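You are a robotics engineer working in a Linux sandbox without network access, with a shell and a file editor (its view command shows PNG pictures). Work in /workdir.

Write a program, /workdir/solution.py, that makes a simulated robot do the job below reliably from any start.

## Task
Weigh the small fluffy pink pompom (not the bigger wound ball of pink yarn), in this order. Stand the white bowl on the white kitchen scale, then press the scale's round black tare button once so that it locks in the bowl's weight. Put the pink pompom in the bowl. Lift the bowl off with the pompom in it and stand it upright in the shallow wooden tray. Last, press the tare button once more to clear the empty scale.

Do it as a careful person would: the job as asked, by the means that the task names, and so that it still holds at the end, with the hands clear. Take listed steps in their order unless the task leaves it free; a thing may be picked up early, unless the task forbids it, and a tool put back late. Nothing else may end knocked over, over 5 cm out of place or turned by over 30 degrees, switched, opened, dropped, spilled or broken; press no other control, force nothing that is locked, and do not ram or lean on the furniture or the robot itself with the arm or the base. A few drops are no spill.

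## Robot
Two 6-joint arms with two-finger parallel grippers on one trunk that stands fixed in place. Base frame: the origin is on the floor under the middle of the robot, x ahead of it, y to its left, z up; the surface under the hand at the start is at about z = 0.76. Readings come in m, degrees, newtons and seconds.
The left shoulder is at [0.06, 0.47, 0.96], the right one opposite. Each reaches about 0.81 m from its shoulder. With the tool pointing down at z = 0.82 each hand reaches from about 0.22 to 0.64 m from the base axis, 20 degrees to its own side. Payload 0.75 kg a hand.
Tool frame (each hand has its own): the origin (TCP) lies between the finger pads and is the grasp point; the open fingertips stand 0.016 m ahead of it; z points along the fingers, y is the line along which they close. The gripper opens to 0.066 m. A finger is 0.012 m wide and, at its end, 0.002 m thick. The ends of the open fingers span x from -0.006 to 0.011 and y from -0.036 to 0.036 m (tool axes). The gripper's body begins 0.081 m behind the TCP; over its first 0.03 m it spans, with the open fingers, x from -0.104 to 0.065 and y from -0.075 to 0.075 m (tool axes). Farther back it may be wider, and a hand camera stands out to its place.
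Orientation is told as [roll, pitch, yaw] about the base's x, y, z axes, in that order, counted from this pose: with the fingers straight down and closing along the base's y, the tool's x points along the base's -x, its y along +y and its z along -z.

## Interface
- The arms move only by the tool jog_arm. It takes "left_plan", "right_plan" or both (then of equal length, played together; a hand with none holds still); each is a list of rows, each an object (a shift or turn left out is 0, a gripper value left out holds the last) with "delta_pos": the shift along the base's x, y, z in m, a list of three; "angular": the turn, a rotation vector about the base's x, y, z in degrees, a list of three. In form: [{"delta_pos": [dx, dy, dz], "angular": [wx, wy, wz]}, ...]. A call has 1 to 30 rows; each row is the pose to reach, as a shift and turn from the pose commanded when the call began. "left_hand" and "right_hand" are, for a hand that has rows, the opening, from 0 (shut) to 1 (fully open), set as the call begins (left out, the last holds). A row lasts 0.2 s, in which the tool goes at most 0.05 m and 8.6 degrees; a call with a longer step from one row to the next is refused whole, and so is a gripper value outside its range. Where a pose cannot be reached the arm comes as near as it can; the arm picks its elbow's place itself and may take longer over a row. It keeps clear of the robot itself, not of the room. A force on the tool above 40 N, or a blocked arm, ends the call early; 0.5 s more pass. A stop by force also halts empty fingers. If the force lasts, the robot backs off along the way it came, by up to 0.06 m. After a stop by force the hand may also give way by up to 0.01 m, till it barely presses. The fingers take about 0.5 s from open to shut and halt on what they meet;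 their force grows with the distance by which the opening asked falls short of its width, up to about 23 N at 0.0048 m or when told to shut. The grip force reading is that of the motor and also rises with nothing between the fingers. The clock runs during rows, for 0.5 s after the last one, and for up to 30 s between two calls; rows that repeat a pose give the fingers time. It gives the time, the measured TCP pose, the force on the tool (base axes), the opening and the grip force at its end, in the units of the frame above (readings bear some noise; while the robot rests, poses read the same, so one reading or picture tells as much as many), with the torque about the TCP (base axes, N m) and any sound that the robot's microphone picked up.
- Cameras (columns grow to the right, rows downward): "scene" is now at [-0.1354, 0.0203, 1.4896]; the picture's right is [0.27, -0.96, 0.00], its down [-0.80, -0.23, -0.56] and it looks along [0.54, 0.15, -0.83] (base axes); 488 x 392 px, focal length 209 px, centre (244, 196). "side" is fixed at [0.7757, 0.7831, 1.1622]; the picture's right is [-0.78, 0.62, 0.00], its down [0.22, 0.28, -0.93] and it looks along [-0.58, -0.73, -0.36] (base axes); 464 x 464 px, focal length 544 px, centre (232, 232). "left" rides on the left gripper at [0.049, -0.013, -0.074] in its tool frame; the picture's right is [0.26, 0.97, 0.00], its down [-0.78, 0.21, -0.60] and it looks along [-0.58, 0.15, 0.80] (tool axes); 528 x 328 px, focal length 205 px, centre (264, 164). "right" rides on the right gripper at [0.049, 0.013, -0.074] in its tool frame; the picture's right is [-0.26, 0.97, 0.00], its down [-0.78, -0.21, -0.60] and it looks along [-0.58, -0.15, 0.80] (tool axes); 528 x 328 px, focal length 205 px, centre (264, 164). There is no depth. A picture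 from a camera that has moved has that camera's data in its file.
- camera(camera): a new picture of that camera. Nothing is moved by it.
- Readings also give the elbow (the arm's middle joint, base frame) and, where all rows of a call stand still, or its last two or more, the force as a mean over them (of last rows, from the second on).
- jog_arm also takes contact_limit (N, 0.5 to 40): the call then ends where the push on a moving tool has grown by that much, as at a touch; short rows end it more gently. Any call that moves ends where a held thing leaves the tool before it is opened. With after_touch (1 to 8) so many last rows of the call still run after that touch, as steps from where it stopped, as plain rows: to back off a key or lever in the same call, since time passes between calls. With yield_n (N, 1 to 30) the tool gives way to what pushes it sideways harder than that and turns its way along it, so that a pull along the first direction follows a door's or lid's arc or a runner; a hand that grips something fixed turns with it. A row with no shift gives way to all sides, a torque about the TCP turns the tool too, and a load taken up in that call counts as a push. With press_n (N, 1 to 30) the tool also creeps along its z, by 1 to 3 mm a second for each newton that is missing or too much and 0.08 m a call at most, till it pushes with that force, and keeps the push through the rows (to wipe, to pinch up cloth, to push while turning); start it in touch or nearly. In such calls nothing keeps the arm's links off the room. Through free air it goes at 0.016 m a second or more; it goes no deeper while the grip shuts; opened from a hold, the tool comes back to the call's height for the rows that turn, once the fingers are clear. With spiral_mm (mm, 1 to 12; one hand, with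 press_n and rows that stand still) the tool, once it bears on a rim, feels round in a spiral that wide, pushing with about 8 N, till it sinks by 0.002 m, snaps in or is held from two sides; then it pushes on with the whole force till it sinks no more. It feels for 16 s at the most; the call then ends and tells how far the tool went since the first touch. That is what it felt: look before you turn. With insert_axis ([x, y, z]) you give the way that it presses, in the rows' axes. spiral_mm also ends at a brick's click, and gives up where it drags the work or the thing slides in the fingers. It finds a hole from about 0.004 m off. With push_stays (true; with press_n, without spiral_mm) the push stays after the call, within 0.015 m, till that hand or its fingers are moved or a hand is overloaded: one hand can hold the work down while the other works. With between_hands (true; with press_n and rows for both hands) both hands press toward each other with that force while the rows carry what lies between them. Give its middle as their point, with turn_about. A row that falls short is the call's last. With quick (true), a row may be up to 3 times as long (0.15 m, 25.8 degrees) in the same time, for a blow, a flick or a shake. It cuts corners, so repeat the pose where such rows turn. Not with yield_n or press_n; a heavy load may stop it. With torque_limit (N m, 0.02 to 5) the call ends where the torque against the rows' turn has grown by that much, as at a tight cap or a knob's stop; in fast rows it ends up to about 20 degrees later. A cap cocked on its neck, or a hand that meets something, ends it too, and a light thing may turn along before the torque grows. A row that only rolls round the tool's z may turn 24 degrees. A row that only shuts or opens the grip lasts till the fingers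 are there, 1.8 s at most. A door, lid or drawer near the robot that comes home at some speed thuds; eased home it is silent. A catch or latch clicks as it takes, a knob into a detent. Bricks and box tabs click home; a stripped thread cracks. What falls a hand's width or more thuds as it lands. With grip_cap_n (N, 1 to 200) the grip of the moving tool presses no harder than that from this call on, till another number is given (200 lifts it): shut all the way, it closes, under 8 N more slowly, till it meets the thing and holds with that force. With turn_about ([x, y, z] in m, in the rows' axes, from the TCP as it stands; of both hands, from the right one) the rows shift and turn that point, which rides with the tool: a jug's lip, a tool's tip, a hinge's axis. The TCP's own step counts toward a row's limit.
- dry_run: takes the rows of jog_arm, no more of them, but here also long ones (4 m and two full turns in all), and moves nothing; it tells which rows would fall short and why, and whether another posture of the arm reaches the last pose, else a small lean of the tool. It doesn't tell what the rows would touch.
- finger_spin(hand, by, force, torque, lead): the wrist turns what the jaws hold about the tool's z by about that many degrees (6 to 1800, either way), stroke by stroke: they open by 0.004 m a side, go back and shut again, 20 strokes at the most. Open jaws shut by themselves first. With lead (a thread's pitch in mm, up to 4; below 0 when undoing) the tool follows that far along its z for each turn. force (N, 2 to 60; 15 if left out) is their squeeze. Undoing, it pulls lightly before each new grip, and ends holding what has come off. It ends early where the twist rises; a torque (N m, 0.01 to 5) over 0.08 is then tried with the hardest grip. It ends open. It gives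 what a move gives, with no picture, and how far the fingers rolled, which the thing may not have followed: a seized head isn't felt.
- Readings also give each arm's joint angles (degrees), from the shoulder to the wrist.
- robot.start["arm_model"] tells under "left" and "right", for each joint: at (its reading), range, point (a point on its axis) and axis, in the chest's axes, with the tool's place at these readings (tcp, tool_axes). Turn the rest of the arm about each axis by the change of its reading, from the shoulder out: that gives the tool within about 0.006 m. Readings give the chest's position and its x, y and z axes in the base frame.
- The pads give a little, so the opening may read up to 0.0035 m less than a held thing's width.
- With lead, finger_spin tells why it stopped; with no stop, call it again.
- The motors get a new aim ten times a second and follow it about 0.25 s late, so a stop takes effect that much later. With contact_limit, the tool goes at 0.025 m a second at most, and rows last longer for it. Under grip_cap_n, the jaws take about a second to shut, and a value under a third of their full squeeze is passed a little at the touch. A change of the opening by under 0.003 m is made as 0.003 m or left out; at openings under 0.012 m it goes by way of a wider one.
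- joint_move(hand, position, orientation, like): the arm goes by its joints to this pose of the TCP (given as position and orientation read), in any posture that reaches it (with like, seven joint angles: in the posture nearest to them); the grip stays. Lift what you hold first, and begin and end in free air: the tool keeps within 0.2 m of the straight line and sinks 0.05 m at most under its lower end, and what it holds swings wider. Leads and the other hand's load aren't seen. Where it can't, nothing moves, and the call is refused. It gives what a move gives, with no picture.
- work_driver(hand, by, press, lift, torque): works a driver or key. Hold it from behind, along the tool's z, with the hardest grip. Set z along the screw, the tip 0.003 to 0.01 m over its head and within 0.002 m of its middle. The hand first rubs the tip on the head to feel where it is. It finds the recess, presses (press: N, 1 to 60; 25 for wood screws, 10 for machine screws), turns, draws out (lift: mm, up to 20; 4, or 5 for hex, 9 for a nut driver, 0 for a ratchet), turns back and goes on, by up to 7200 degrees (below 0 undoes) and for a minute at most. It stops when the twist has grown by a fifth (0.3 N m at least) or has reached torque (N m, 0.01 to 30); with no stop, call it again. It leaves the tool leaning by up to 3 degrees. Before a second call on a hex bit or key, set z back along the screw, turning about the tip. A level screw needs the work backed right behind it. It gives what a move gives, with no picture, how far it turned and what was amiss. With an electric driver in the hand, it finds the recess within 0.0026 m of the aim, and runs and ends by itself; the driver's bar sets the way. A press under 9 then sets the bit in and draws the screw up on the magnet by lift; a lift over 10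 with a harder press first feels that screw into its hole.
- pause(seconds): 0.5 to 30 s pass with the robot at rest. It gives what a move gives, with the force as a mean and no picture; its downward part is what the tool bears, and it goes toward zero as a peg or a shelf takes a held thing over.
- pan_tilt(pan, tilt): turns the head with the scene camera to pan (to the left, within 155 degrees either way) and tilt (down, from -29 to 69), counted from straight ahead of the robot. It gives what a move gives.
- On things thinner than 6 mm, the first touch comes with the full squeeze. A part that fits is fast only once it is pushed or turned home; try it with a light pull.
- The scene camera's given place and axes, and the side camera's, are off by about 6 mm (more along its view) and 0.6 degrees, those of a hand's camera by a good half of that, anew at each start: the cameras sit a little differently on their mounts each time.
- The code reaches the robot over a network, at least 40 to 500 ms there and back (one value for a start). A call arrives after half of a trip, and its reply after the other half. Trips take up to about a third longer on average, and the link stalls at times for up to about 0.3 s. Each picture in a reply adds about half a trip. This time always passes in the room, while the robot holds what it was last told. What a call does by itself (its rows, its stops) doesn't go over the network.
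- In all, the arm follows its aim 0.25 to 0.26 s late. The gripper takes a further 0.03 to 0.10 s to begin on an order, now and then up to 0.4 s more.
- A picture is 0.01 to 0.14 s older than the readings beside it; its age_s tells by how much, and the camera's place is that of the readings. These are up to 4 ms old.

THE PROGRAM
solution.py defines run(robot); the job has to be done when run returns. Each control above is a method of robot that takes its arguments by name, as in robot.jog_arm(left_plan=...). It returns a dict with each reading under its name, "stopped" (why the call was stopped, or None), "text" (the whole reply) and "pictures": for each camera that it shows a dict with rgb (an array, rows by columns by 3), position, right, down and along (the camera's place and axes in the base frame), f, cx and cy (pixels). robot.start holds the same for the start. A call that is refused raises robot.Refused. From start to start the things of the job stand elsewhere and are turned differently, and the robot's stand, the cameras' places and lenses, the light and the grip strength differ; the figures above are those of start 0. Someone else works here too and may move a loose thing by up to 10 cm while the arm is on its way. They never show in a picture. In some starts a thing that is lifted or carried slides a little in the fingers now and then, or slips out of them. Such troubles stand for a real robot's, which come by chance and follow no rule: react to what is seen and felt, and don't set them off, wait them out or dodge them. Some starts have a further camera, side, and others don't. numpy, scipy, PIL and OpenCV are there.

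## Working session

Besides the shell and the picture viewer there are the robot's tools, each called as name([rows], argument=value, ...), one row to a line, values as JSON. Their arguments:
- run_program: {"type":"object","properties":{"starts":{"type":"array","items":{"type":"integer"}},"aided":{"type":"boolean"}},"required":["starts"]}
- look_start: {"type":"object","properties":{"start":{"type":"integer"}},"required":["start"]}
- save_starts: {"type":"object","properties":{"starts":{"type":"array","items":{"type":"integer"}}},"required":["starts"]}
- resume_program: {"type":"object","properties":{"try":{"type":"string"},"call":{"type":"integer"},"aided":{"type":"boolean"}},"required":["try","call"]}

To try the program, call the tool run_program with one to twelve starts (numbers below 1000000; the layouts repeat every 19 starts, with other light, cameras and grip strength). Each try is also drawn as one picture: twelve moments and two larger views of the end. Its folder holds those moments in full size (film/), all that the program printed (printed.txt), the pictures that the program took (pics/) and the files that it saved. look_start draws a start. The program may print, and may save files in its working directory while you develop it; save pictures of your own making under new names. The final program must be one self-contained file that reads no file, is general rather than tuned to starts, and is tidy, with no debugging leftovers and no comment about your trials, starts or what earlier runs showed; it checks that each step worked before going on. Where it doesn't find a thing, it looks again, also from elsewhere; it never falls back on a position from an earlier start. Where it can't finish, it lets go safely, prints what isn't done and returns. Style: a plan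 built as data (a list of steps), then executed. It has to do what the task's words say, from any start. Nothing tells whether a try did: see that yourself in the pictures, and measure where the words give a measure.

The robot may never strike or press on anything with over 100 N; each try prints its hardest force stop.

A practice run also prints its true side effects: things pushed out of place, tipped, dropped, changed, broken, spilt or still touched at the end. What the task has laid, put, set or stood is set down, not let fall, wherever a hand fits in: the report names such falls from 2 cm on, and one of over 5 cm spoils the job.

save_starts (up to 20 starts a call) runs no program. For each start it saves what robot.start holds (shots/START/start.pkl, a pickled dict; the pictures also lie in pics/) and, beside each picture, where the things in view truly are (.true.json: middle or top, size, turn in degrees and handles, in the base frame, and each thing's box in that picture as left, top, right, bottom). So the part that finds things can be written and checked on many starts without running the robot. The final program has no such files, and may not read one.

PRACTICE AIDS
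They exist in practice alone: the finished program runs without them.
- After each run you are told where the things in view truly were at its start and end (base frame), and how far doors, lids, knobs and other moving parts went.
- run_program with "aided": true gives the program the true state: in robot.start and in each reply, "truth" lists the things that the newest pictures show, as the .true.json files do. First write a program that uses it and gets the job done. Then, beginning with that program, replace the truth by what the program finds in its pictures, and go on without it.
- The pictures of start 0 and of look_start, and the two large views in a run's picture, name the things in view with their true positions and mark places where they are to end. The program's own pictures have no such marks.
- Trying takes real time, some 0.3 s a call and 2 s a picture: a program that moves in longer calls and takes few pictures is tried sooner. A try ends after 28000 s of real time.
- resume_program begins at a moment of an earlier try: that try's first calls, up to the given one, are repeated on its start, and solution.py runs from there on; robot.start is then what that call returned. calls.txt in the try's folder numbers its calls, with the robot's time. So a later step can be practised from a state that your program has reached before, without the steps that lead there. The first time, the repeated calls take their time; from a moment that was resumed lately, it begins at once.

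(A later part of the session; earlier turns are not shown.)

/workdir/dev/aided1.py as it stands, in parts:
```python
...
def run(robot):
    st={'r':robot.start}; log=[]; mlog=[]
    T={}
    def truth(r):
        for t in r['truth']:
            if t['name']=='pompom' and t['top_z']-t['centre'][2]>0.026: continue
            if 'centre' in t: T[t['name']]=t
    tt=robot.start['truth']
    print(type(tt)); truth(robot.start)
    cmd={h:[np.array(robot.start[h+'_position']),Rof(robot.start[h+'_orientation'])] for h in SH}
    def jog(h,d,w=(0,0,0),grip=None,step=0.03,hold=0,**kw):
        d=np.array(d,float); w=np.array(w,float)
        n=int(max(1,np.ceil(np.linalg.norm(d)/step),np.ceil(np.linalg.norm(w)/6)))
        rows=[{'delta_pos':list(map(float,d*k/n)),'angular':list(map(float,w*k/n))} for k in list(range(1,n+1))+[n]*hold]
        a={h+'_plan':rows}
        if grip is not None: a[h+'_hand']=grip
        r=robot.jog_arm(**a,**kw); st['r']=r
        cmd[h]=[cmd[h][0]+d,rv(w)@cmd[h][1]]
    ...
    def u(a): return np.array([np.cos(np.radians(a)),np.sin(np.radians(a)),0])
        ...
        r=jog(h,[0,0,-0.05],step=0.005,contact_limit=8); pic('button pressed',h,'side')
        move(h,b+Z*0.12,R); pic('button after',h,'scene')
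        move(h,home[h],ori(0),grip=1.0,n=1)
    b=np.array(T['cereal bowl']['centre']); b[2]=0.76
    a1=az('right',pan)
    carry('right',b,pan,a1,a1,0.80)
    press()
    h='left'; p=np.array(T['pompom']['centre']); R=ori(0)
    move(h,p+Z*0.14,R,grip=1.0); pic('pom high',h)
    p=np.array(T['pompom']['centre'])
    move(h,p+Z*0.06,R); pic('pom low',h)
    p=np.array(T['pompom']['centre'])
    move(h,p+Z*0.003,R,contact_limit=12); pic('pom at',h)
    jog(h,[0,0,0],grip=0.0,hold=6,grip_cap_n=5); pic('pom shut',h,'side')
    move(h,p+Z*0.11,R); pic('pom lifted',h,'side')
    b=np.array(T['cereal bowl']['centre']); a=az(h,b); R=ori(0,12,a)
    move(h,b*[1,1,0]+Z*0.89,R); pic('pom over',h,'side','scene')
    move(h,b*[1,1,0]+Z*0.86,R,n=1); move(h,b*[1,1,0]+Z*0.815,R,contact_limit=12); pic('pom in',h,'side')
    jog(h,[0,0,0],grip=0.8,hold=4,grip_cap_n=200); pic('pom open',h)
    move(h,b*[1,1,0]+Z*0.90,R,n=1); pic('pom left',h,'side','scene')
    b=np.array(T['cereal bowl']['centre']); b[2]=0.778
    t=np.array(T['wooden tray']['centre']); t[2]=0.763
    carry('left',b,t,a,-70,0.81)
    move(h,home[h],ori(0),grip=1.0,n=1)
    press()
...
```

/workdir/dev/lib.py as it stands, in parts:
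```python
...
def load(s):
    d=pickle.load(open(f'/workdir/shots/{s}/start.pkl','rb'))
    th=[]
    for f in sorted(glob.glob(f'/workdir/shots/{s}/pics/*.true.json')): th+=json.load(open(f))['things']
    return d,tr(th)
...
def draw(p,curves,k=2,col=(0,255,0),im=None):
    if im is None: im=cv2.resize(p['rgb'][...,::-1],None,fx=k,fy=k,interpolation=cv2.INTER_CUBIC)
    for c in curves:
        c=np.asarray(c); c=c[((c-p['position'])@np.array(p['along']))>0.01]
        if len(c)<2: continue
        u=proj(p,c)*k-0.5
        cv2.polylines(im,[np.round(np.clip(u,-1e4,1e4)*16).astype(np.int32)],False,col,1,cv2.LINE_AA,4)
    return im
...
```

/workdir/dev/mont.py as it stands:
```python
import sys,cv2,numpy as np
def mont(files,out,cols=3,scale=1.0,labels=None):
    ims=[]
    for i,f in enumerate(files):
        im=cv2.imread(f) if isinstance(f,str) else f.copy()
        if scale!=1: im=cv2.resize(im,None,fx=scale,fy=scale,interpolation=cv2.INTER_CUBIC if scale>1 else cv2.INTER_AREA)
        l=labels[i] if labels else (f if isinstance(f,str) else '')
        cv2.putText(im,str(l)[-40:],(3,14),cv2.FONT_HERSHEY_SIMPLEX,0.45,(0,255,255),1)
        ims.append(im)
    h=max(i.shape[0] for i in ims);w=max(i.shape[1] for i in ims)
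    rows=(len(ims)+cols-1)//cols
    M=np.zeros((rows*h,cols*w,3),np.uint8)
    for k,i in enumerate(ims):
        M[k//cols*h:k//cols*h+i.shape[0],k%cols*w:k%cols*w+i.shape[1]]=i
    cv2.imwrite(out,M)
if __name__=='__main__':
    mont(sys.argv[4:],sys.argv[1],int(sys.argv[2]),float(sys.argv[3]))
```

```bash
cd /workdir; f(){ cut -c1-230 $1/printed.txt | sed -e "s/the force on the tool changed.*//; s/, None//g; s/cmd-pos \[[^]]*\]//" | grep -v "TEXT \[\"stopped"; }; f runs/004_start2 | sed -n 8,42p; for s in 1 8; do echo; f runs/004_start$s | grep -B2 -A2 "PIC button low" | head -5; done; grep -h "heard" runs/004_*/printed.txt | cut -c1-40 | sort | uniq -c; grep -h "PIC bowl lifted\|PIC bowl over" runs/004_*/printed.txt | cut -c1-50 | paste - - - -
```

```text
right to [ 0.317 -0.363  0.915]
   right [ 0.019  0.058 -0.137] {} pos [0.3183, -0.3644, 0.9214]  F [-0.5, -1.1, 6.8] w 0.0659 0.1 [15.4, -18.5, 0.0, 139.3, 14.1, 43.0, 46.3] None 11.0
   right [-0.001  0.001 -0.006] {} pos [0.3175, -0.3618, 0.9142]  F [-2.2, 1.0, 3.7] w 0.0659 0.3 [14.9, -16.8, 0.0, 139.4, 16.4, 42.7, 43.9] None 12.0
PIC bowl high [([0.385, -0.282, 0.794], 0), ([0.424, 0.147, 0.78]), ([0.343, 0.344, 0.775], 0), ([0.43, 0.0, 0.769], 0)]
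right to [ 0.329 -0.35   0.863]
   right [ 0.011  0.012 -0.051] {} pos [0.328, -0.3511, 0.8637]  F [1.1, -1.3, 6.9] w 0.046 0.1 [16.9, -6.6, 0.0, 141.6, 20.7, 30.7, 40.2] None 13.5
PIC bowl low [([0.396, -0.224, 0.794], 0), ([0.424, 0.147, 0.78]), ([0.343, 0.344, 0.775], 0), ([0.43, 0.0, 0.769], 0)]
right to [ 0.351 -0.278  0.811]
   right [ 0.023  0.073 -0.053] {'contact_limit': 12} pos [0.3442, -0.2916, 0.8129]  F [7.0, 4.8, -7.9] w 0.046 0.0 [27.8, 8.9, 0.0, 135.7, 21.4, 20.4, 48.9] stopped in row 4 (right hand): the forc
PIC bowl at [([0.403, -0.2, 0.794], 0), ([0.424, 0.147, 0.78]), ([0.343, 0.344, 0.775], 0), ([0.43, 0.0, 0.769], 0)]
   right [0. 0. 0.] {} pos [0.3436, -0.2925, 0.8121]  F [7.9, 4.0, -4.4] w 0.0 24.9 [27.8, 8.8, 0.0, 135.9, 21.2, 20.3, 48.8] None 20.6
PIC bowl shut [([0.403, -0.2, 0.794], 0), ([0.424, 0.147, 0.78]), ([0.343, 0.344, 0.775], 0), ([0.43, 0.0, 0.769], 0)]
right to [ 0.351 -0.278  0.851]
   right [0.008 0.015 0.039] {} pos [0.3488, -0.2809, 0.8447]  F [0.6, -0.7, -11.2] w 0.0 25.8 [29.5, 4.5, 0.0, 132.6, 14.4, 26.8, 57.5] None 22.4
   right [0.002 0.003 0.006] {} pos [0.3501, -0.2775, 0.8506]  F [1.9, 1.7, -7.9] w 0.0 25.1 [29.8, 3.7, 0.0, 132.4, 14.7, 27.0, 57.1] None 23.4
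PIC bowl lifted [([0.403, -0.2, 0.794], 0), ([0.424, 0.147, 0.78]), ([0.343, 0.344, 0.775], 0), ([0.43, 0.0, 0.769], 0)]
right to [ 0.407 -0.054  0.851]
   right [0.057 0.224 0.   ] {} pos [0.4117, -0.0539, 0.8592]  F [-10.1, -13.3, 0.7] w 0.0 25.7 [50.1, 31.7, 0.0, 85.5, -1.2, 42.2, 90.6] None 27.4
   right [-0.005  0.    -0.008] {} pos [0.4081, -0.0529, 0.852]  F [-10.6, -12.7, 1.1] w 0.0 24.9 [50.3, 32.7, 0.0, 84.9, -0.5, 43.3, 90.7] None 28.4
PIC bowl over [([0.403, -0.2, 0.794], 0), ([0.424, 0.147, 0.78]), ([0.343, 0.344, 0.775], 0), ([0.43, 0.0, 0.769], 0)]
   right [ 0.    0.   -0.03] {'contact_limit': 6} pos [0.4083, -0.0517, 0.8373]  F [-1.9, -3.1, -4.0] w 0.0 25.3 [50.3, 34.4, 0.0, 85.1, -0.4, 41.6, 90.7] stopped in row 5 (right hand): the force o
   right [ 0.    0.   -0.03] {'contact_limit': 6} pos [0.4102, -0.0498, 0.8378]  F [0.3, 1.2, -1.8] w 0.0 25.2 [50.3, 34.4, 0.0, 85.2, -0.5, 40.5, 90.7] stopped in row 4 (right hand): the force on 
PIC bowl down [([0.403, -0.2, 0.794], 0), ([0.424, 0.147, 0.78]), ([0.343, 0.344, 0.775], 0), ([0.43, 0.0, 0.769], 0)]
   right [0. 0. 0.] {} pos [0.4088, -0.0505, 0.8375]  F [-1.0, -0.1, -2.1] w 0.0401 0.1 [50.3, 34.4, 0.0, 85.2, -0.2, 41.0, 90.7] None 34.9
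PIC bowl open [([0.403, -0.2, 0.794], 0), ([0.424, 0.147, 0.78]), ([0.343, 0.344, 0.775], 0), ([0.43, 0.0, 0.769], 0)]
right to [ 0.39  -0.074  0.905]
   right [-0.018 -0.023  0.067] {} pos [0.3926, -0.0717, 0.895]  F [11.1, 14.4, -4.0] w 0.0401 0.1 [50.2, 25.2, 0.0, 88.7, -0.1, 47.7, 90.0] None 36.6
PIC bowl left [([0.403, -0.2, 0.794], 0), ([0.424, 0.147, 0.78]), ([0.343, 0.344, 0.775], 0), ([0.43, 0.0, 0.769], 0)]
right to [ 0.344 -0.055  0.901]
   right [-0.049  0.017  0.006] {} pos [0.3444, -0.0579, 0.9176]  F [-9.4, -12.9, -2.0] w 0.0 26.1 [54.9, 25.7, 0.0, 81.7, 1.4, 63.8, 54.4] None 39.2
   right [-0.     0.003 -0.017] {} pos [0.3431, -0.055, 0.9017]  F [-7.6, -11.4, 0.9] w 0.0 26.1 [55.6, 27.6, 0.0, 81.6, 0.3, 62.9, 55.0] None 40.1
PIC button high [([0.403, -0.2, 0.794], 0), ([0.424, 0.147, 0.78]), ([0.343, 0.344, 0.775], 0), ([0.43, 0.0, 0.769], 0)]
right to [ 0.344 -0.055  0.826]
   right [ 0.001  0.    -0.076] {} pos [0.3444, -0.052, 0.8313]  F [2.5, 1.2, 6.4] w 0.0 26.1 [55.7, 33.5, 0.0, 86.1, 0.1, 51.9, 55.6] None 41.9
   right [-0.    -0.003 -0.005] {} pos [0.3434, -0.0541, 0.8254]  F [-0.4, 0.2, 4.6] w 0.0 25.8 [55.8, 33.9, 0.0, 86.6, -0.2, 51.4, 55.8] None 42.9

   right [ 0.001  0.002 -0.076] {} pos [0.3449, -0.0022, 0.8304]  F [2.7, 1.6, 5.6] w 0.0 22.5 [58.7, 41.4, 0.0, 71.7, -0.1, 58.7, 58.4] None 39.4
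   right [-0.001 -0.003 -0.004] {} pos [0.3431, -0.0045, 0.825]  F [1.2, 2.8, 5.3] w 0.0 23.1 [58.7, 41.4, 0.0, 72.8, 0.0, 57.8, 58.6] None 40.3
PIC button low [([0.448, 0.057, 0.812], 0), ([0.424, 0.197, 0.78]), ([0.363, 0.422, 0.775], 0), ([0.43, 0.05, 0.769], 0)]
   right [ 0.    0.   -0.05] {'contact_limit': 8} pos [0.3437, -0.0034, 0.7976]  F [5.5, 7.4, 2.7] w 0.0 23.2 [58.7, 44.0, 0.0, 73.7, 0.0, 53.9, 58.6] stopped in row 8 (right hand): the force on th
PIC button pressed [([0.448, 0.057, 0.812], 0), ([0.424, 0.197, 0.78]), ([0.363, 0.422, 0.775], 0), ([0.43, 0.05, 0.769], 0)]

   right [-0.002 -0.003 -0.003] {} pos [0.3424, -0.0562, 0.822]  F [4.5, 5.4, 3.4] w 0.0 25.7 [55.7, 33.9, 0.0, 87.4, 0.0, 50.7, 55.8] None 38.0
   right [0.002 0.001 0.004] {} pos [0.3414, -0.0577, 0.8218]  F [-6.6, -10.6, -0.5] w 0.0 25.8 [55.7, 33.9, 0.0, 87.4, 0.0, 51.2, 56.0] None 38.8
PIC button low [([0.455, 0.013, 0.812], 0), ([0.424, 0.147, 0.78]), ([0.381, 0.36, 0.775], 0), ([0.43, 0.0, 0.769], 0)]
   right [ 0.    0.   -0.05] {'contact_limit': 8} pos [0.3438, -0.053, 0.7944]  F [-0.6, -0.5, -1.8] w 0.0 25.5 [55.8, 37.2, 0.0, 87.6, 0.0, 46.8, 56.2] stopped in row 9 (right hand): the force on 
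PIC button pressed [([0.455, 0.013, 0.812], 0), ([0.424, 0.147, 0.78]), ([0.381, 0.36, 0.775], 0), ([0.43, 0.0, 0.769], 0)]
     13      TEXT ['heard: click', "stopped in r
PIC bowl lifted [([0.469, -0.17, 0.833], 10), ([0.	PIC bowl over [([0.443, 0.063, 0.837], 10), ([0.42	PIC bowl lifted [([0.446, 0.052, 0.841], 1), ([0.4	PIC bowl over [([0.359, 0.422, 0.839], 2), ([0.361
PIC bowl lifted [([0.378, -0.322, 0.828], 9), ([0.	PIC bowl over [([0.453, -0.006, 0.828], 11), ([0.4	PIC bowl lifted [([0.457, -0.01, 0.84], 3), ([0.45	PIC bowl over [([0.316, 0.384, 0.837], 4), ([0.314
PIC bowl lifted [([0.348, -0.241, 0.834], 2), ([0.	PIC bowl over [([0.452, 0.004, 0.833], 3), ([0.424	PIC bowl lifted [([0.447, -0.006, 0.841], 1), ([0.	PIC bowl over [([0.294, 0.256, 0.838], 3), ([0.289
PIC bowl lifted [([0.403, -0.2, 0.794], 0), ([0.42	PIC bowl over [([0.403, -0.2, 0.794], 0), ([0.424,	PIC bowl lifted [([0.403, -0.2, 0.794], 0), ([0.42	PIC bowl over [([0.403, -0.2, 0.794], 0), ([0.42, 
PIC bowl lifted [([0.39, -0.166, 0.836], 1), ([0.4	PIC bowl over [([0.452, 0.053, 0.838], 1), ([0.424	PIC bowl lifted [([0.449, 0.053, 0.842], 2), ([0.4	PIC bowl over [([0.39, 0.427, 0.843], 1), ([0.392,
PIC bowl lifted [([0.309, -0.223, 0.828], 6), ([0.	PIC bowl over [([0.452, -0.005, 0.826], 6), ([0.42	PIC bowl lifted [([0.449, -0.014, 0.848], 1), ([0.	PIC bowl over [([0.338, 0.362, 0.835], 4), ([0.334
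PIC bowl lifted [([0.335, -0.301, 0.83], 10), ([0.	PIC bowl over [([0.443, 0.012, 0.837], 11), ([0.42	PIC bowl lifted [([0.451, 0.012, 0.839], 3), ([0.4	PIC bowl over [([0.369, 0.357, 0.839], 4), ([0.368
PIC bowl lifted [([0.304, -0.267, 0.831], 3), ([0.	PIC bowl over [([0.452, -0.002, 0.829], 4), ([0.42	PIC bowl lifted [([0.453, -0.005, 0.849], 0), ([0.	PIC bowl over [([0.304, 0.253, 0.841], 0), ([0.305
```

```bash
cd /workdir; cat > dev/v2.py <<'E'
from lib import *
ims=[];lab=[]
for run in sorted(glob.glob('/workdir/runs/004_*')):
    log,mlog=pickle.load(open(run+'/log.pkl','rb'))
    for l in log:
        if l['label']=='button pressed': ims.append(l['pic']['rgb'][60:220,180:380,::-1]); lab.append(run[-7:]+' %.4f'%l['state']['right_position'][2])
mont(ims,'/workdir/dev/m1.png',6,1.3,lab)
E
python3 dev/v2.py
```

```text
(no output)
```

View /workdir/dev/m1.png

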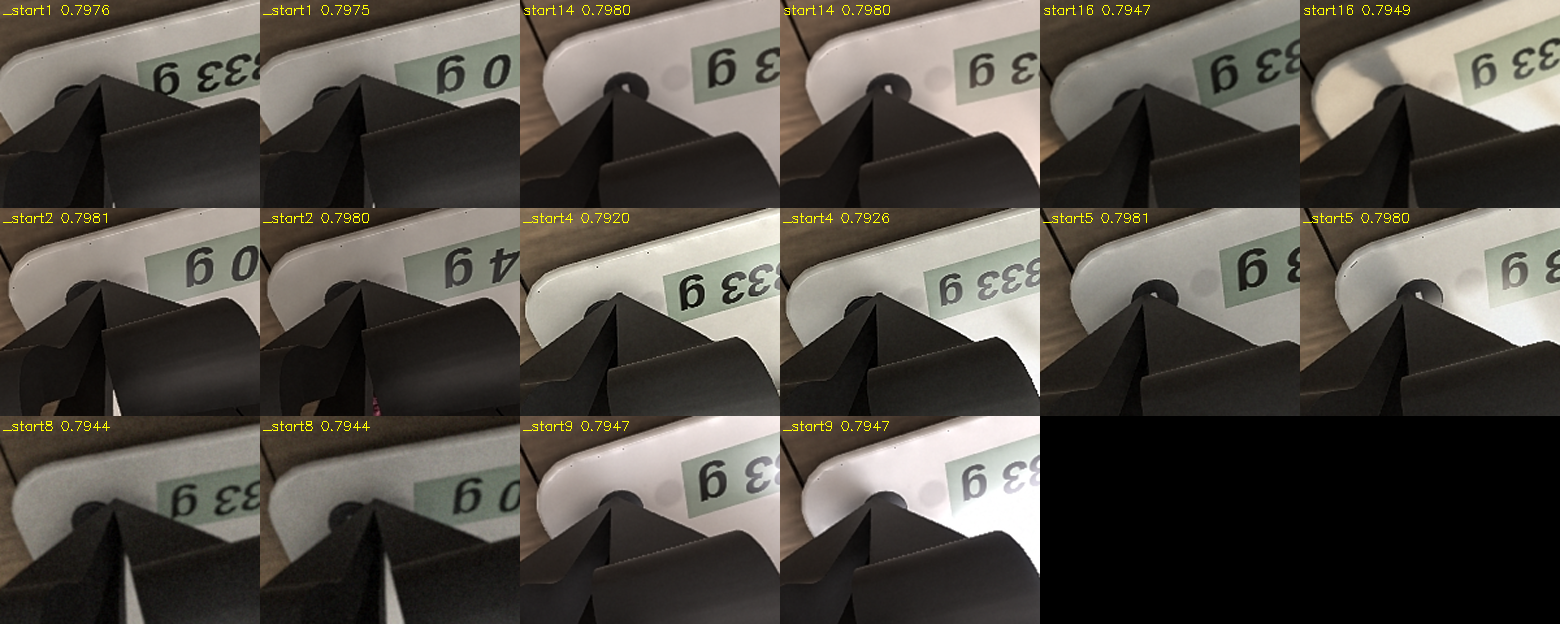

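```bash
cd /workdir; cat > dev/fing.py <<'E'
from lib import *
D0=np.diag([-1.,1,-1])
def Rof(o): return Rot.from_euler('xyz',o,degrees=True).as_matrix()@D0
log,mlog=pickle.load(open('/workdir/runs/004_start4/log.pkl','rb'))
ims=[];lab=[]
for l in log:
    if l['cam']=='right' and l['label'] in('home','button low') or (l['cam']=='left' and l['label'] in ('pom over','pom high')):
        h=l['cam'];p=l['pic'];s=l['state']; R=Rof(s[h+'_orientation']); P=np.array(s[h+'_position']); w=s[h+'_width']
        print(h,l['label'],w,np.round(R.T@(p['position']-P),4),np.round(np.array([p['right'],p['down'],p['along']])@R,4).tolist())
        q=dict(p); q['rgb']=(255*(p['rgb']/255.)**0.55).astype(np.uint8)
        cur=[]
        for sg in(1,-1):
            cur.append(np.array([[-.006,sg*w/2,.016],[.006,sg*w/2,.016],[.006,sg*(w/2+.002),.016]])@R.T+P)
        im=draw(q,cur,1.75)
        for x in range(0,528,50): cv2.putText(im,str(x),(int(x*1.75),570),0,0.4,(0,255,255)); cv2.line(im,(int(x*1.75),574),(int(x*1.75),555),(0,255,255))
        ims.append(im);lab.append(l['label'])
mont(ims[:4],'/workdir/dev/m1.png',2,1,lab)
E
python3 dev/fing.py
```

```text
right home 0.066 [ 0.0496  0.0119 -0.0737] [[-0.2572, 0.9664, 0.0002], [-0.7762, -0.2065, -0.5956], [-0.5756, -0.1534, 0.8033]]
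right button low 0.0 [ 0.0497  0.0127 -0.0729] [[-0.2558, 0.9667, 0.0018], [-0.7762, -0.2044, -0.5964], [-0.5762, -0.154, 0.8027]]
left pom high 0.066 [ 0.0476 -0.0141 -0.074 ] [[0.257, 0.9664, -0.0002], [-0.7764, 0.2063, -0.5955], [-0.5755, 0.1533, 0.8033]]
left pom over 0.0108 [ 0.0479 -0.0134 -0.0732] [[0.256, 0.9667, 0.0004], [-0.7773, 0.2061, -0.5946], [-0.5749, 0.1519, 0.8041]]
right button low 0.0 [ 0.0499  0.0135 -0.0737] [[-0.2563, 0.9666, 0.0005], [-0.7755, -0.2053, -0.5971], [-0.5771, -0.1533, 0.8021]]
```

View /workdir/dev/m1.png

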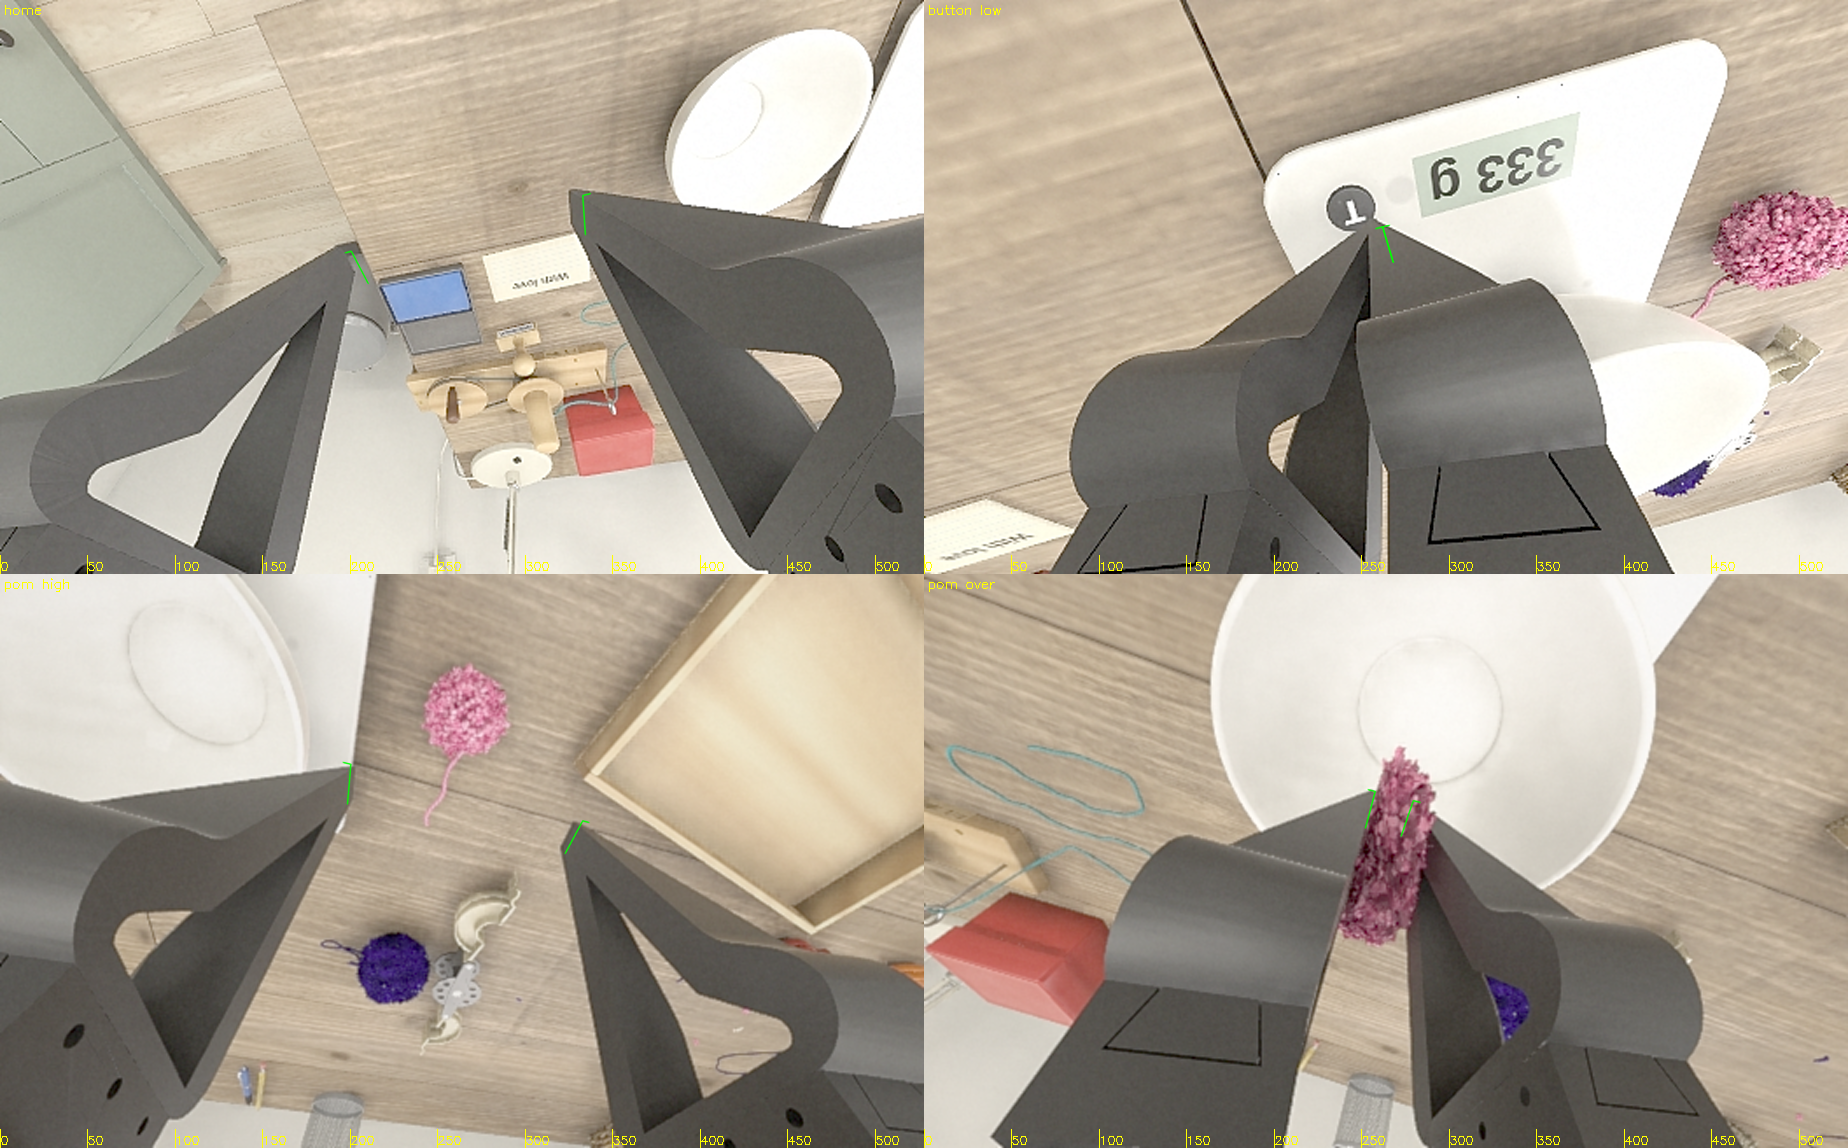

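```bash
cd /workdir; cat >> dev/lib.py <<'E'
D0=np.diag([-1.,1,-1])
def Rof(o): return Rot.from_euler('xyz',o,degrees=True).as_matrix()@D0
def logs(pat='/workdir/runs/00[34]_*'):
    for run in sorted(glob.glob(pat)):
        log,mlog=pickle.load(open(run+'/log.pkl','rb'))
        yield run.split('_start')[1],log,mlog
E
cat > dev/fing2.py <<'E'
from lib import *
from scipy.optimize import least_squares
from scipy.ndimage import map_coordinates as mc
def mount(h):
    s=1 if h=='right' else -1
    A=np.array([[-.257*s,.9664,0],[-.7763,-.2064*s,-.5956],[-.5755,-.1533*s,.8033]])
    return np.array([.0488,.013*s,-.0738]),A
def pr(X,c,A): 
    q=(X-c)@A.T; return 204.7*q[...,:2]/q[...,2:]+[263.5,163.5]
# shape: tipx+, tipx-, tipz, upper dir (2), inner dir (2), thick
def lines(sh,w):
    o=[]
    for sg in(1,-1):
        a=np.array([sh[0],sg*(w/2+sh[7]),.016]); b=np.array([sh[1],sg*w/2,.016]); a0=np.array([sh[0],sg*w/2,.016])
        t=np.linspace(.002,.028,10)[:,None]
        o.append((a+t*[sh[3],sg*sh[4],-1],np.array([sh[3],sg*sh[4],-1])*sg))
        if w>0.03:
            t=np.linspace(.002,.04,10)[:,None]
            o.append((b+t*[sh[5],sg*sh[6],-1],-np.array([sh[5],sg*sh[6],-1])*sg))
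            o.append((b+(a0-b)*np.linspace(.2,.8,4)[:,None],(a0-b)*sg))
    return np.concatenate([p for p,d in o]),np.concatenate([np.tile(d/np.linalg.norm(d),(len(p),1)) for p,d in o])
data=[]
for s,log,_ in logs():
    for h in('left','right'):
        L=[(np.log(cv2.GaussianBlur(l['pic']['rgb'].astype(np.float32).mean(2),(0,0),1)+10),l['state'][h+'_width']) for l in log if l['cam']==h and l['label'] in('home','bowl high','bowl low','button low','pom high','pom low','pom left','bowl left')]
        data.append((s,h,L))
sh=np.array([.006,-.006,0,.17,.35,-.17,0,.002]); off=np.zeros((len(data),3))
for rng in (14,14,10,8,5,3,2):
    obs=[]
    for k,(s,h,L) in enumerate(data):
        c,A=mount(h)
        for g,w in L:
            P,T=lines(sh,w); u=pr(P,c+off[k],A); t=pr(P+1e-4*T,c+off[k],A)-u; t/=np.linalg.norm(t,axis=1)[:,None]; n=np.stack([t[:,1],-t[:,0]],1)
            r=np.arange(-rng,rng+.1,.25); q=u[:,None]+r[None,:,None]*n[:,None]
            v=np.gradient(mc(g,[q[...,1],q[...,0]],order=1,mode='nearest'),axis=1)*4
            i=v.argmax(1); ok=(v.max(1)>.08)&(i>0)&(i<len(r)-1)
            obs.append((k,h,w,q[np.arange(len(i)),i],n,ok))
    def res(x):
        sh=x[:8]; off=x[8:].reshape(-1,3); o=[]
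        for k,h,w,q,n,ok in obs:
            c,A=mount(h); o.append((((pr(lines(sh,w)[0],c+off[k],A)-q)*n).sum(1))[ok])
        return np.concatenate(o+[off.ravel()/.01,[sh[2]]])
    r=least_squares(res,np.r_[sh,off.ravel()],loss='cauchy',f_scale=max(.7,rng/4),x_scale=np.r_[.001,.001,1,.1,.1,.1,.1,.001,np.full(off.size,.001)],max_nfev=8); sh=r.x[:8]; off=r.x[8:].reshape(-1,3)
    print(rng,np.round(sh,4),np.median(np.abs(r.fun)),np.mean([o[5].mean() for o in obs]))
for (s,h,L),o in zip(data,off): print(s,h,np.round(o*1000,1))
print(off.mean(0),off.std(0))
E
time python3 dev/fing2.py; python3 - <<'E'
import sys; sys.path.insert(0,'/workdir/dev')
from lib import *
for h in('left','right'):
    o=[]
    for s in range(19):
        d,T=load(s); p=d['pictures'][h]; R=Rof(d[h+'_orientation']); o.append(np.r_[R.T@(p['position']-d[h+'_position']),(np.array([p['right'],p['down'],p['along']])@R).ravel()])
    print(np.round(np.mean(o,0),4),np.std(o,0).max())
E
```

```text
14 [ 0.0083 -0.0019  0.      0.1835  0.4269 -0.336   0.0809  0.0008] 0.4511444122388333 0.9105434782608696
14 [ 0.0083 -0.0014  0.      0.2097  0.4177 -0.3543  0.0935  0.0006] 0.3168772149112632 0.9891304347826086
10 [ 0.0083 -0.0016 -0.      0.2102  0.4169 -0.3486  0.092   0.0005] 0.2795136923178014 0.9857246376811593
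8 [ 8.300e-03 -1.600e-03 -0.000e+00  2.089e-01  4.206e-01 -3.475e-01
  9.150e-02  4.000e-04] 0.25812970565690174 0.9865217391304348
5 [ 8.300e-03 -1.600e-03  0.000e+00  2.075e-01  4.240e-01 -3.452e-01
  9.090e-02  4.000e-04] 0.25664717631811174 0.983731884057971
3 [ 8.400e-03 -1.700e-03  0.000e+00  2.053e-01  4.303e-01 -3.457e-01
  9.130e-02  2.000e-04] 0.2506347233476833 0.9776811594202899
2 [ 8.300e-03 -1.700e-03 -0.000e+00  2.053e-01  4.309e-01 -3.453e-01
  9.120e-02  2.000e-04] 0.2516922644082445 0.9752898550724639
0 left [-2.  -0.3 -3. ]
0 right [ 2.7 -0.2  0.3]
1 left [-4.7  3.   2.9]
1 right [-2.7 -0.5 -0.6]
14 left [ 2.6 -1.1 -6.6]
14 right [0.3 2.8 1.9]
16 left [-3.2 -0.1  0.1]
16 right [-0.6 -1.4  3. ]
2 left [1.  5.4 3.8]
2 right [-1.1 -0.3 -6.5]
4 left [ 3.9 -1.2 -4.9]
4 right [ 1.3  2.1 -1.7]
5 left [3.4 0.6 1.3]
5 right [-0.1 -0.9  2.7]
8 left [ 3.2 -1.8 -2.6]
8 right [ 0.9 -4.3  0.8]
9 left [-3.7  1.4 -1.5]
9 right [-1.9  2.2  1.3]
[-3.61678060e-05  2.94817461e-04 -5.00894487e-04] [0.00255435 0.00214606 0.00310339]
[ 4.830e-02 -1.250e-02 -7.360e-02  2.562e-01  9.666e-01  2.000e-04
 -7.756e-01  2.057e-01 -5.968e-01 -5.769e-01  1.528e-01  8.024e-01] 0.001197404363363234
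[ 0.0486  0.0125 -0.0738 -0.2558  0.9667  0.     -0.7758 -0.2052 -0.5967
 -0.5769 -0.1526  0.8025] 0.0011123027689752378
real	0m22.299s
user	0m25.298s
sys	0m0.208s
```

```bash
mkdir -p /workdir/src; cd /workdir; cat > src/a_head.py <<'E'
"""Weigh the pink pompom: bowl on the scale, tare, pompom in, bowl to the tray, tare.

The things are found by fitting their outlines to the edges in a picture. The
scene camera tells roughly where they stand; the hand cameras then measure them
against the fingers, because the arms' own readings are too coarse for that.
All lengths are in metres, all angles in degrees.
"""
from dataclasses import dataclass, field, replace
from itertools import product

import cv2
import numpy as np
from scipy.ndimage import map_coordinates
from scipy.spatial.transform import Rotation

TABLE = 0.76
UP = np.array([0.0, 0.0, 1.0])
FINGERS_DOWN = np.diag([-1.0, 1.0, -1.0])
FULL_OPENING = 0.066
FINGERTIP = np.array([0.003, 0.0, 0.016])           # tool frame


# ------------------------------------------------------------------ geometry

def turn(vector):
    """Matrix of a rotation vector."""
    return Rotation.from_rotvec(np.array(vector, float), degrees=True).as_matrix()


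def turn_vector(matrix):
    return Rotation.from_matrix(matrix).as_rotvec(degrees=True)


def heading(angle):
    """Level unit vectors at these angles from the base's x."""
    angle = np.radians(angle)
    return np.stack([np.cos(angle), np.sin(angle), 0 * angle], axis=-1)


def bearing(vector):
    return float(np.degrees(np.arctan2(vector[1], vector[0])))


def length(vector):
    return float(np.linalg.norm(vector))


def unit(vectors):
    return vectors / (np.linalg.norm(vectors, axis=-1, keepdims=True) + 1e-12)


def angle_between(a, b):
    return float(np.degrees(np.arccos(np.clip(unit(a) @ unit(b), -1, 1))))


def level_gap(a, b):
    return length((a - b)[:2])


def ring(centre, radius, count):
    """Points and tangents of a level circle, anticlockwise."""
    angles = np.arange(count) * 360 / count
    return np.add(centre, radius * heading(angles)), heading(angles + 90)


def frame(centre, size, count, corner=0.0):
    """Points and tangents of a level rectangle with round corners, anticlockwise."""
    points, tangents = [], []
    for side in range(4):
        out, along = heading(90.0 * side), heading(90.0 * side + 90)
        depth, span = size[side % 2] / 2, size[1 - side % 2] / 2 - corner
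        steps = max(2, round(count * span / sum(size)))
        for share in (np.arange(steps) + 0.5) / steps * 2 - 1:
            points.append(depth * out + share * span * along)
            tangents.append(along)
        for angle in (90.0 * side + 22, 90.0 * side + 68) if corner else ():
            points.append((depth - corner) * out + span * along + corner * heading(angle))
            tangents.append(heading(angle + 90))
    return np.add(centre, points), np.array(tangents)


def inverted(edge):
    return edge[0], -edge[1]


def joined(*edges):
    return tuple(np.concatenate(part) for part in zip(*edges))


def box_distance(points, size, height):
    """Distance of points from an upright box that stands on the origin."""
    beyond = np.abs(points - [0, 0, height / 2]) - np.array([*size, height]) / 2
    return np.linalg.norm(np.maximum(beyond, 0), axis=1) + np.minimum(beyond.max(axis=1), 0)


E
cat > src/b_things.py <<'E'
# ---------------------------------------------------------------- the things
# Each has its origin in the middle of its underside. An outline is a set of edge
# points with tangents that have the brighter side on their left, seen from above.

@dataclass
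class Pose:
    position: np.ndarray
    axes: np.ndarray = field(default_factory=lambda: np.eye(3))

    def place(self, points):
        return np.asarray(points) @ self.axes.T + self.position

    def local(self, points):
        return (np.asarray(points) - self.position) @ self.axes

    def shifted(self, shift):
        return replace(self, position=self.position + shift)

    @property
    def tilt(self):
        return angle_between(self.axes[:, 2], UP)


class Scale:
    name = "scale"
    size, height = (0.22, 0.17), 0.018
    yaws = range(0, 360, 6)
    pan = np.array([0.022, 0.0, height])
    button = np.array([-0.086, -0.055, height + 0.003])
    display, display_size = np.array([-0.086, 0.0, height]), (0.024, 0.060)
    edges = joined(frame([0, 0, height - 0.001], size, 56, corner=0.02),
                   inverted(frame(display, display_size, 18)),
                   inverted(ring(button - 0.001 * UP, 0.009, 10)))

    def outline(self, eye):
        return self.edges

    def distance(self, points):
        return box_distance(points, self.size, self.height)


class Tray:
    name = "tray"
    size, inside, height, floor = (0.26, 0.17), (0.244, 0.154), 0.03, 0.004
    yaws = range(0, 180, 4)
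    edges = joined(frame([0, 0, height], size, 56), inverted(frame([0, 0, height], inside, 40)))

    def outline(self, eye):
        return self.edges

    def distance(self, points):
        hollow = box_distance(points - self.floor * UP, self.inside, 1.0)
        return np.maximum(box_distance(points, self.size, self.height), -hollow)


class Bowl:
    name = "bowl"
    radius, height, floor, foot = 0.075, 0.068, 0.008, 0.032
    size = (2 * radius, 2 * radius)
    yaws = (0,)
    edges = ring([0, 0, height - 0.0015], radius, 72)
    profile = np.array([[0.075, 0.066], [0.0735, 0.057], [0.0705, 0.047], [0.066, 0.037],
                        [0.059, 0.027], [0.049, 0.017], [0.032, 0.0]])
    hull = np.concatenate([ring([0, 0, z], r, 24)[0] for r, z in profile])

    def outline(self, eye):
        """The rim; where the wall shows beyond it, only every other point of it."""
        return self.edges

    def distance(self, points):
        return np.linalg.norm(points[:, None] - self.hull, axis=2).min(axis=1)


class Pompom:
    name = "pompom"
    radius = 0.02


SCALE, TRAY, BOWL, POMPOM = Scale(), Tray(), Bowl(), Pompom()


E
cat > src/c_view.py <<'E'
# ------------------------------------------------------------------ pictures

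class View:
    """A picture, its camera, and which of its pixels the robot leaves free."""

    def __init__(self, picture, shift=(0.0, 0.0, 0.0)):
        self.rgb = np.asarray(picture["rgb"], np.float32)
        self.camera = Pose(np.add(picture["position"], shift),
                           np.array([picture[k] for k in ("right", "down", "along")], float).T)
        self.focal = picture["f"]
        self.middle = np.array([picture["cx"], picture["cy"]]) - 0.5
        self.free = np.ones(self.rgb.shape[:2], np.uint8)
        self.shade = np.log(cv2.GaussianBlur(self.rgb @ np.float32([0.1, 0.3, 0.6]), (0, 0), 0.8) + 20)
        self.slope = np.gradient(self.shade)[::-1]

    def project(self, points):
        seen = self.camera.local(points)
        return self.middle + self.focal * seen[..., :2] / np.maximum(seen[..., 2:], 0.005)

    def rays(self, pixels):
        across = (np.asarray(pixels) - self.middle) / self.focal
        return unit(np.concatenate([across, np.ones_like(across[..., :1])], -1) @ self.camera.axes.T)

    def normals(self, points, tangents):
        """Unit vectors in the picture that point across edges, to their brighter side."""
        along = unit(self.project(points + 1e-4 * tangents) - self.project(points))
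        return np.stack([along[:, 1], -along[:, 0]], axis=1)

    def hide(self, points, margin=3):
        """Mark the convex hull of these points as covered."""
        pixels = np.clip(self.project(points), -5000, 5000).astype(np.int32)
        hull = cv2.convexHull(pixels)
        cv2.fillConvexPoly(self.free, hull, 0)
        cv2.polylines(self.free, [hull], True, 0, 2 * margin)

    def shows(self, pixels):
        column, row = np.moveaxis(np.round(pixels).astype(int), -1, 0)
        rows, columns = self.free.shape
        inside = (column > 1) & (column < columns - 2) & (row > 1) & (row < rows - 2)
        return inside & (self.free[row.clip(0, rows - 1), column.clip(0, columns - 1)] > 0)

    @staticmethod
    def sample(image, pixels):
        return map_coordinates(image, [pixels[..., 1], pixels[..., 0]], order=1, mode="nearest")

    def edges_near(self, points, tangents, reach):
        """For each outline point the picture's matching edge within reach (pixels).

        Returns the edges' pixels, the normals, and weights from 0 (none) to 1 (clear).
        """
        pixels, normals = self.project(points), self.normals(points, tangents)
        steps = np.linspace(-reach - 0.5, reach + 0.5, 2 * round(3 * reach) + 5)
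        probes = pixels[:, None] + steps[:, None] * normals[:, None]
        slope = np.stack([self.sample(part, probes) for part in self.slope], axis=-1)
        rise = (slope * normals[:, None]).sum(axis=-1)
        peak = (rise > np.roll(rise, 1, 1)) & (rise >= np.roll(rise, -1, 1)) & self.shows(probes)
        peak &= rise > 0.88 * np.linalg.norm(slope, axis=-1)
        peak[:, [0, -1]] = False
        merit = np.sqrt(np.abs(rise)) * peak * np.exp(-0.5 * (steps / reach) ** 2)
        best = np.arange(len(points)), merit.argmax(axis=1)
        return probes[best], normals, np.clip(rise[best] / 0.035, 0, 1) * peak[best]


def align(view, outline, values, expected, spread, reaches):
    """Vary values until outline(values) lies on the picture's edges.

    Each value is held to what is expected by its spread. Returns the values, the
    share of the visible outline that lies on edges, and the share that is visible.
    """
    values, spread = np.array(values, float), np.array(spread, float)
    for reach in reaches:
        targets, normals, weights = view.edges_near(*outline(values), reach)

        def misses(trial):
            return ((view.project(outline(trial)[0]) - targets) * normals).sum(axis=1)

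        miss = misses(values)
        slopes = np.stack([misses(values + 0.01 * step) - miss for step in np.diag(spread)], 1) / 0.01
        step, noise = np.zeros(len(values)), 0.7 + 0.35 * reach
        for _ in range(4):
            trust = weights / (1 + ((miss + slopes @ step) / (0.6 * noise)) ** 2) / noise ** 2
            step = -np.linalg.solve(slopes.T * trust @ slopes + np.eye(len(values)),
                                    slopes.T * trust @ miss + (values - expected) / spread)
        values += step * spread
    points, tangents = outline(values)
    visible = view.shows(view.project(points))
    weights = view.edges_near(points, tangents, 1.3)[2]
    return values, weights[visible].sum() / max(1, visible.sum()), visible.mean()


def candidates(view, thing, centre, half_size, cell, count):
    """Likely (x, y, yaw) of a thing whose underside is level with centre."""
    xs, ys = (np.arange(c - h - 0.17, c + h + 0.17, cell) for c, h in zip(centre, half_size))
    grid = np.stack(np.meshgrid(xs, ys, [centre[2] + thing.height], indexing="ij"), -1)[:, :, 0]
    pixels = view.project(grid)
    shown = view.shows(pixels)
    slope = np.stack(np.gradient(cv2.GaussianBlur(view.sample(view.shade, pixels), (0, 0), 0.7)), -1)
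    slope *= shown[..., None] / np.hypot(np.linalg.norm(slope, axis=-1, keepdims=True), 0.05)
    strength = np.linalg.norm(slope, axis=-1)
    answers = []
    for angle in range(0, 360, 15):
        match = np.maximum(slope @ heading(angle)[:2] / (strength + 1e-9), 0) ** 6 * strength
        match = cv2.GaussianBlur(cv2.dilate(match.astype(np.float32), np.ones((3, 3))), (0, 0), 0.8)
        answers.append(np.where(shown, match, 0.3).astype(np.float32))
    border = int(0.17 / cell)
    rows, columns = len(xs) - 2 * border, len(ys) - 2 * border
    scores = np.zeros((len(thing.yaws), rows, columns), np.float32)
    for score, yaw in zip(scores, thing.yaws):
        points, tangents = (part @ turn(yaw * UP).T for part in thing.edges)
        for (row, column), tangent in zip(np.round(points[:, :2] / cell).astype(int) + border, tangents):
            answer = answers[round((bearing(tangent) + 90) / 15) % 24]
            score += answer[row:row + rows, column:column + columns]
    found, gap = [], max(2, round(0.012 / cell))
    for _ in range(count):
        k, row, column = np.unravel_index(scores.argmax(), scores.shape)
        found.append((xs[row + border], ys[column + border], thing.yaws[k]))
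        scores[max(0, k - 2):k + 3, max(0, row - gap):row + gap + 1, max(0, column - gap):column + gap + 1] = 0
    return found


E
cat > dev/mk.sh <<'E'
cd /workdir; cat src/[a-z]_*.py > dev/sol.py
E
cat > dev/e_scene.py <<'E'
from lib import *
import time
from sol import *
def find(view,thing,z=TABLE):
    out=[]
    for x,y,yaw in candidates(view,thing,[0.43,0,z],(0.27,0.75),0.004,4):
        def outline(v):
            p=Pose(np.array([v[0],v[1],z]),turn(v[2]*UP)); P,T=thing.edges
            return p.place(P),T@p.axes.T
        out.append(align(view,outline,[x,y,yaw],[x,y,yaw],[.02,.02,10],(2,1.5,1,1)))
    return sorted(out,key=lambda o:-o[1]*o[2])
ims=[]
for s in range(19):
    d,T=load(s); p=d['pictures']['scene']; v=View(p); line=f'{s:2d}'; t=time.time()
    for th,n in((SCALE,'kitchen scale'),(TRAY,'wooden tray'),(BOWL,'cereal bowl')):
        o=find(v,th); b=o[0]; tt=T[n]; e=(b[0][:2]-tt['centre'][:2])*1000
        ey=(b[0][2]-tt['yaw']-(90 if th is SCALE else 0)+90)%(180 if th is TRAY else 360)-90
        other=[q[1] for q in o if np.linalg.norm(q[0][:2]-b[0][:2])>0.02]
        line+=f' | {e[0]:5.1f} {e[1]:5.1f} {0 if th is BOWL else ey:5.1f} s={b[1]:.2f} o={max(other,default=0):.2f}'
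    print(line,round(time.time()-t,1))
E
bash dev/mk.sh; python3 dev/e_scene.py
```

```text
 0 |   5.8  13.9   0.6 s=0.96 o=0.00 |   3.6  14.2   0.5 s=0.89 o=0.50 |   5.6  12.6   0.0 s=0.97 o=0.00 0.3
 1 |   9.4  -1.2  -0.0 s=0.97 o=0.00 |  11.2  -2.1  -0.2 s=0.93 o=0.66 |   8.0   0.4   0.0 s=0.81 o=0.39 0.3
 2 |  -8.4  -1.3  -0.3 s=0.95 o=0.00 |  -9.1  -2.1  -0.2 s=0.93 o=0.67 |  -5.5  -1.8   0.0 s=0.94 o=0.40 0.2
 3 |  -5.1 -17.0  -0.5 s=0.95 o=0.59 |  -5.2 -21.1   0.2 s=0.94 o=0.62 |  -3.2 -16.2   0.0 s=0.89 o=0.39 0.3
 4 | -10.0   3.5  -0.4 s=0.90 o=0.68 |  -3.3   3.1  -1.1 s=0.85 o=0.57 | -12.1   6.0   0.0 s=0.96 o=0.00 0.3
 5 |  -2.2 -13.3  -0.4 s=0.93 o=0.65 |   0.5 -18.3  -0.3 s=0.84 o=0.52 |  -0.3 -10.2   0.0 s=0.96 o=0.00 0.3
 6 |  -1.0  -4.3  -0.5 s=0.99 o=0.00 |   0.1   1.7  -0.5 s=0.77 o=0.50 |  -2.6  -9.1   0.0 s=0.76 o=0.00 0.3
 7 |   1.9   7.0  -0.1 s=0.96 o=0.55 |   4.4  10.0  -0.1 s=0.87 o=0.60 |   0.7   6.3   0.0 s=1.00 o=0.00 0.3
 8 |  -5.7   4.7  -0.1 s=0.96 o=0.00 |  -2.6  10.7  -0.9 s=0.92 o=0.48 |  -6.4   1.6   0.0 s=0.96 o=0.00 0.3
 9 |  11.0  -5.8   0.2 s=0.90 o=0.55 |   7.7  -5.1   0.3 s=0.86 o=0.61 |   6.5  -3.1   0.0 s=0.67 o=0.00 0.3
10 |   4.0  -4.3  -0.1 s=0.99 o=0.58 |   4.9  -0.1   0.0 s=0.87 o=0.63 |   4.4  -8.6   0.0 s=0.93 o=0.00 0.3
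11 | -19.1  16.0  -0.0 s=0.93 o=0.00 | -17.5  15.8  -0.4 s=0.96 o=0.61 | -18.9  17.5   0.0 s=0.94 o=0.00 0.3
12 |   7.6 -12.6  -0.6 s=0.94 o=0.00 |   5.6 -13.6   1.1 s=0.83 o=0.46 |   8.3 -13.6   0.0 s=0.88 o=0.00 0.3
13 |  -1.7   2.3   0.4 s=0.96 o=0.00 |  -3.8  -3.4   0.5 s=0.94 o=0.46 |   1.4   3.5   0.0 s=1.00 o=0.00 0.3
14 |  21.4  -5.6  -0.6 s=0.94 o=0.00 |  24.4  -5.2  -1.0 s=0.91 o=0.70 |  19.9  -6.6   0.0 s=0.90 o=0.00 0.3
15 |   3.9  -6.9  -0.6 s=0.92 o=0.00 |   7.1  -2.3  -0.1 s=0.80 o=0.54 |   2.6  -7.2   0.0 s=1.00 o=0.00 0.3
16 |   6.3  -8.9  -0.4 s=0.85 o=0.00 |   9.1 -10.6  -0.6 s=0.91 o=0.58 |   2.3  -5.0   0.0 s=0.88 o=0.00 0.3
17 |  -4.8  -6.8  -0.3 s=0.99 o=0.00 |  -3.7  -1.2   0.3 s=0.94 o=0.00 |  -5.9  -8.1   0.0 s=1.00 o=0.00 0.3
18 | -13.2   4.9   0.2 s=0.95 o=0.00 | -12.1   4.8  -0.1 s=0.85 o=0.51 | -11.0   4.7   0.0 s=0.93 o=0.00 0.3
```

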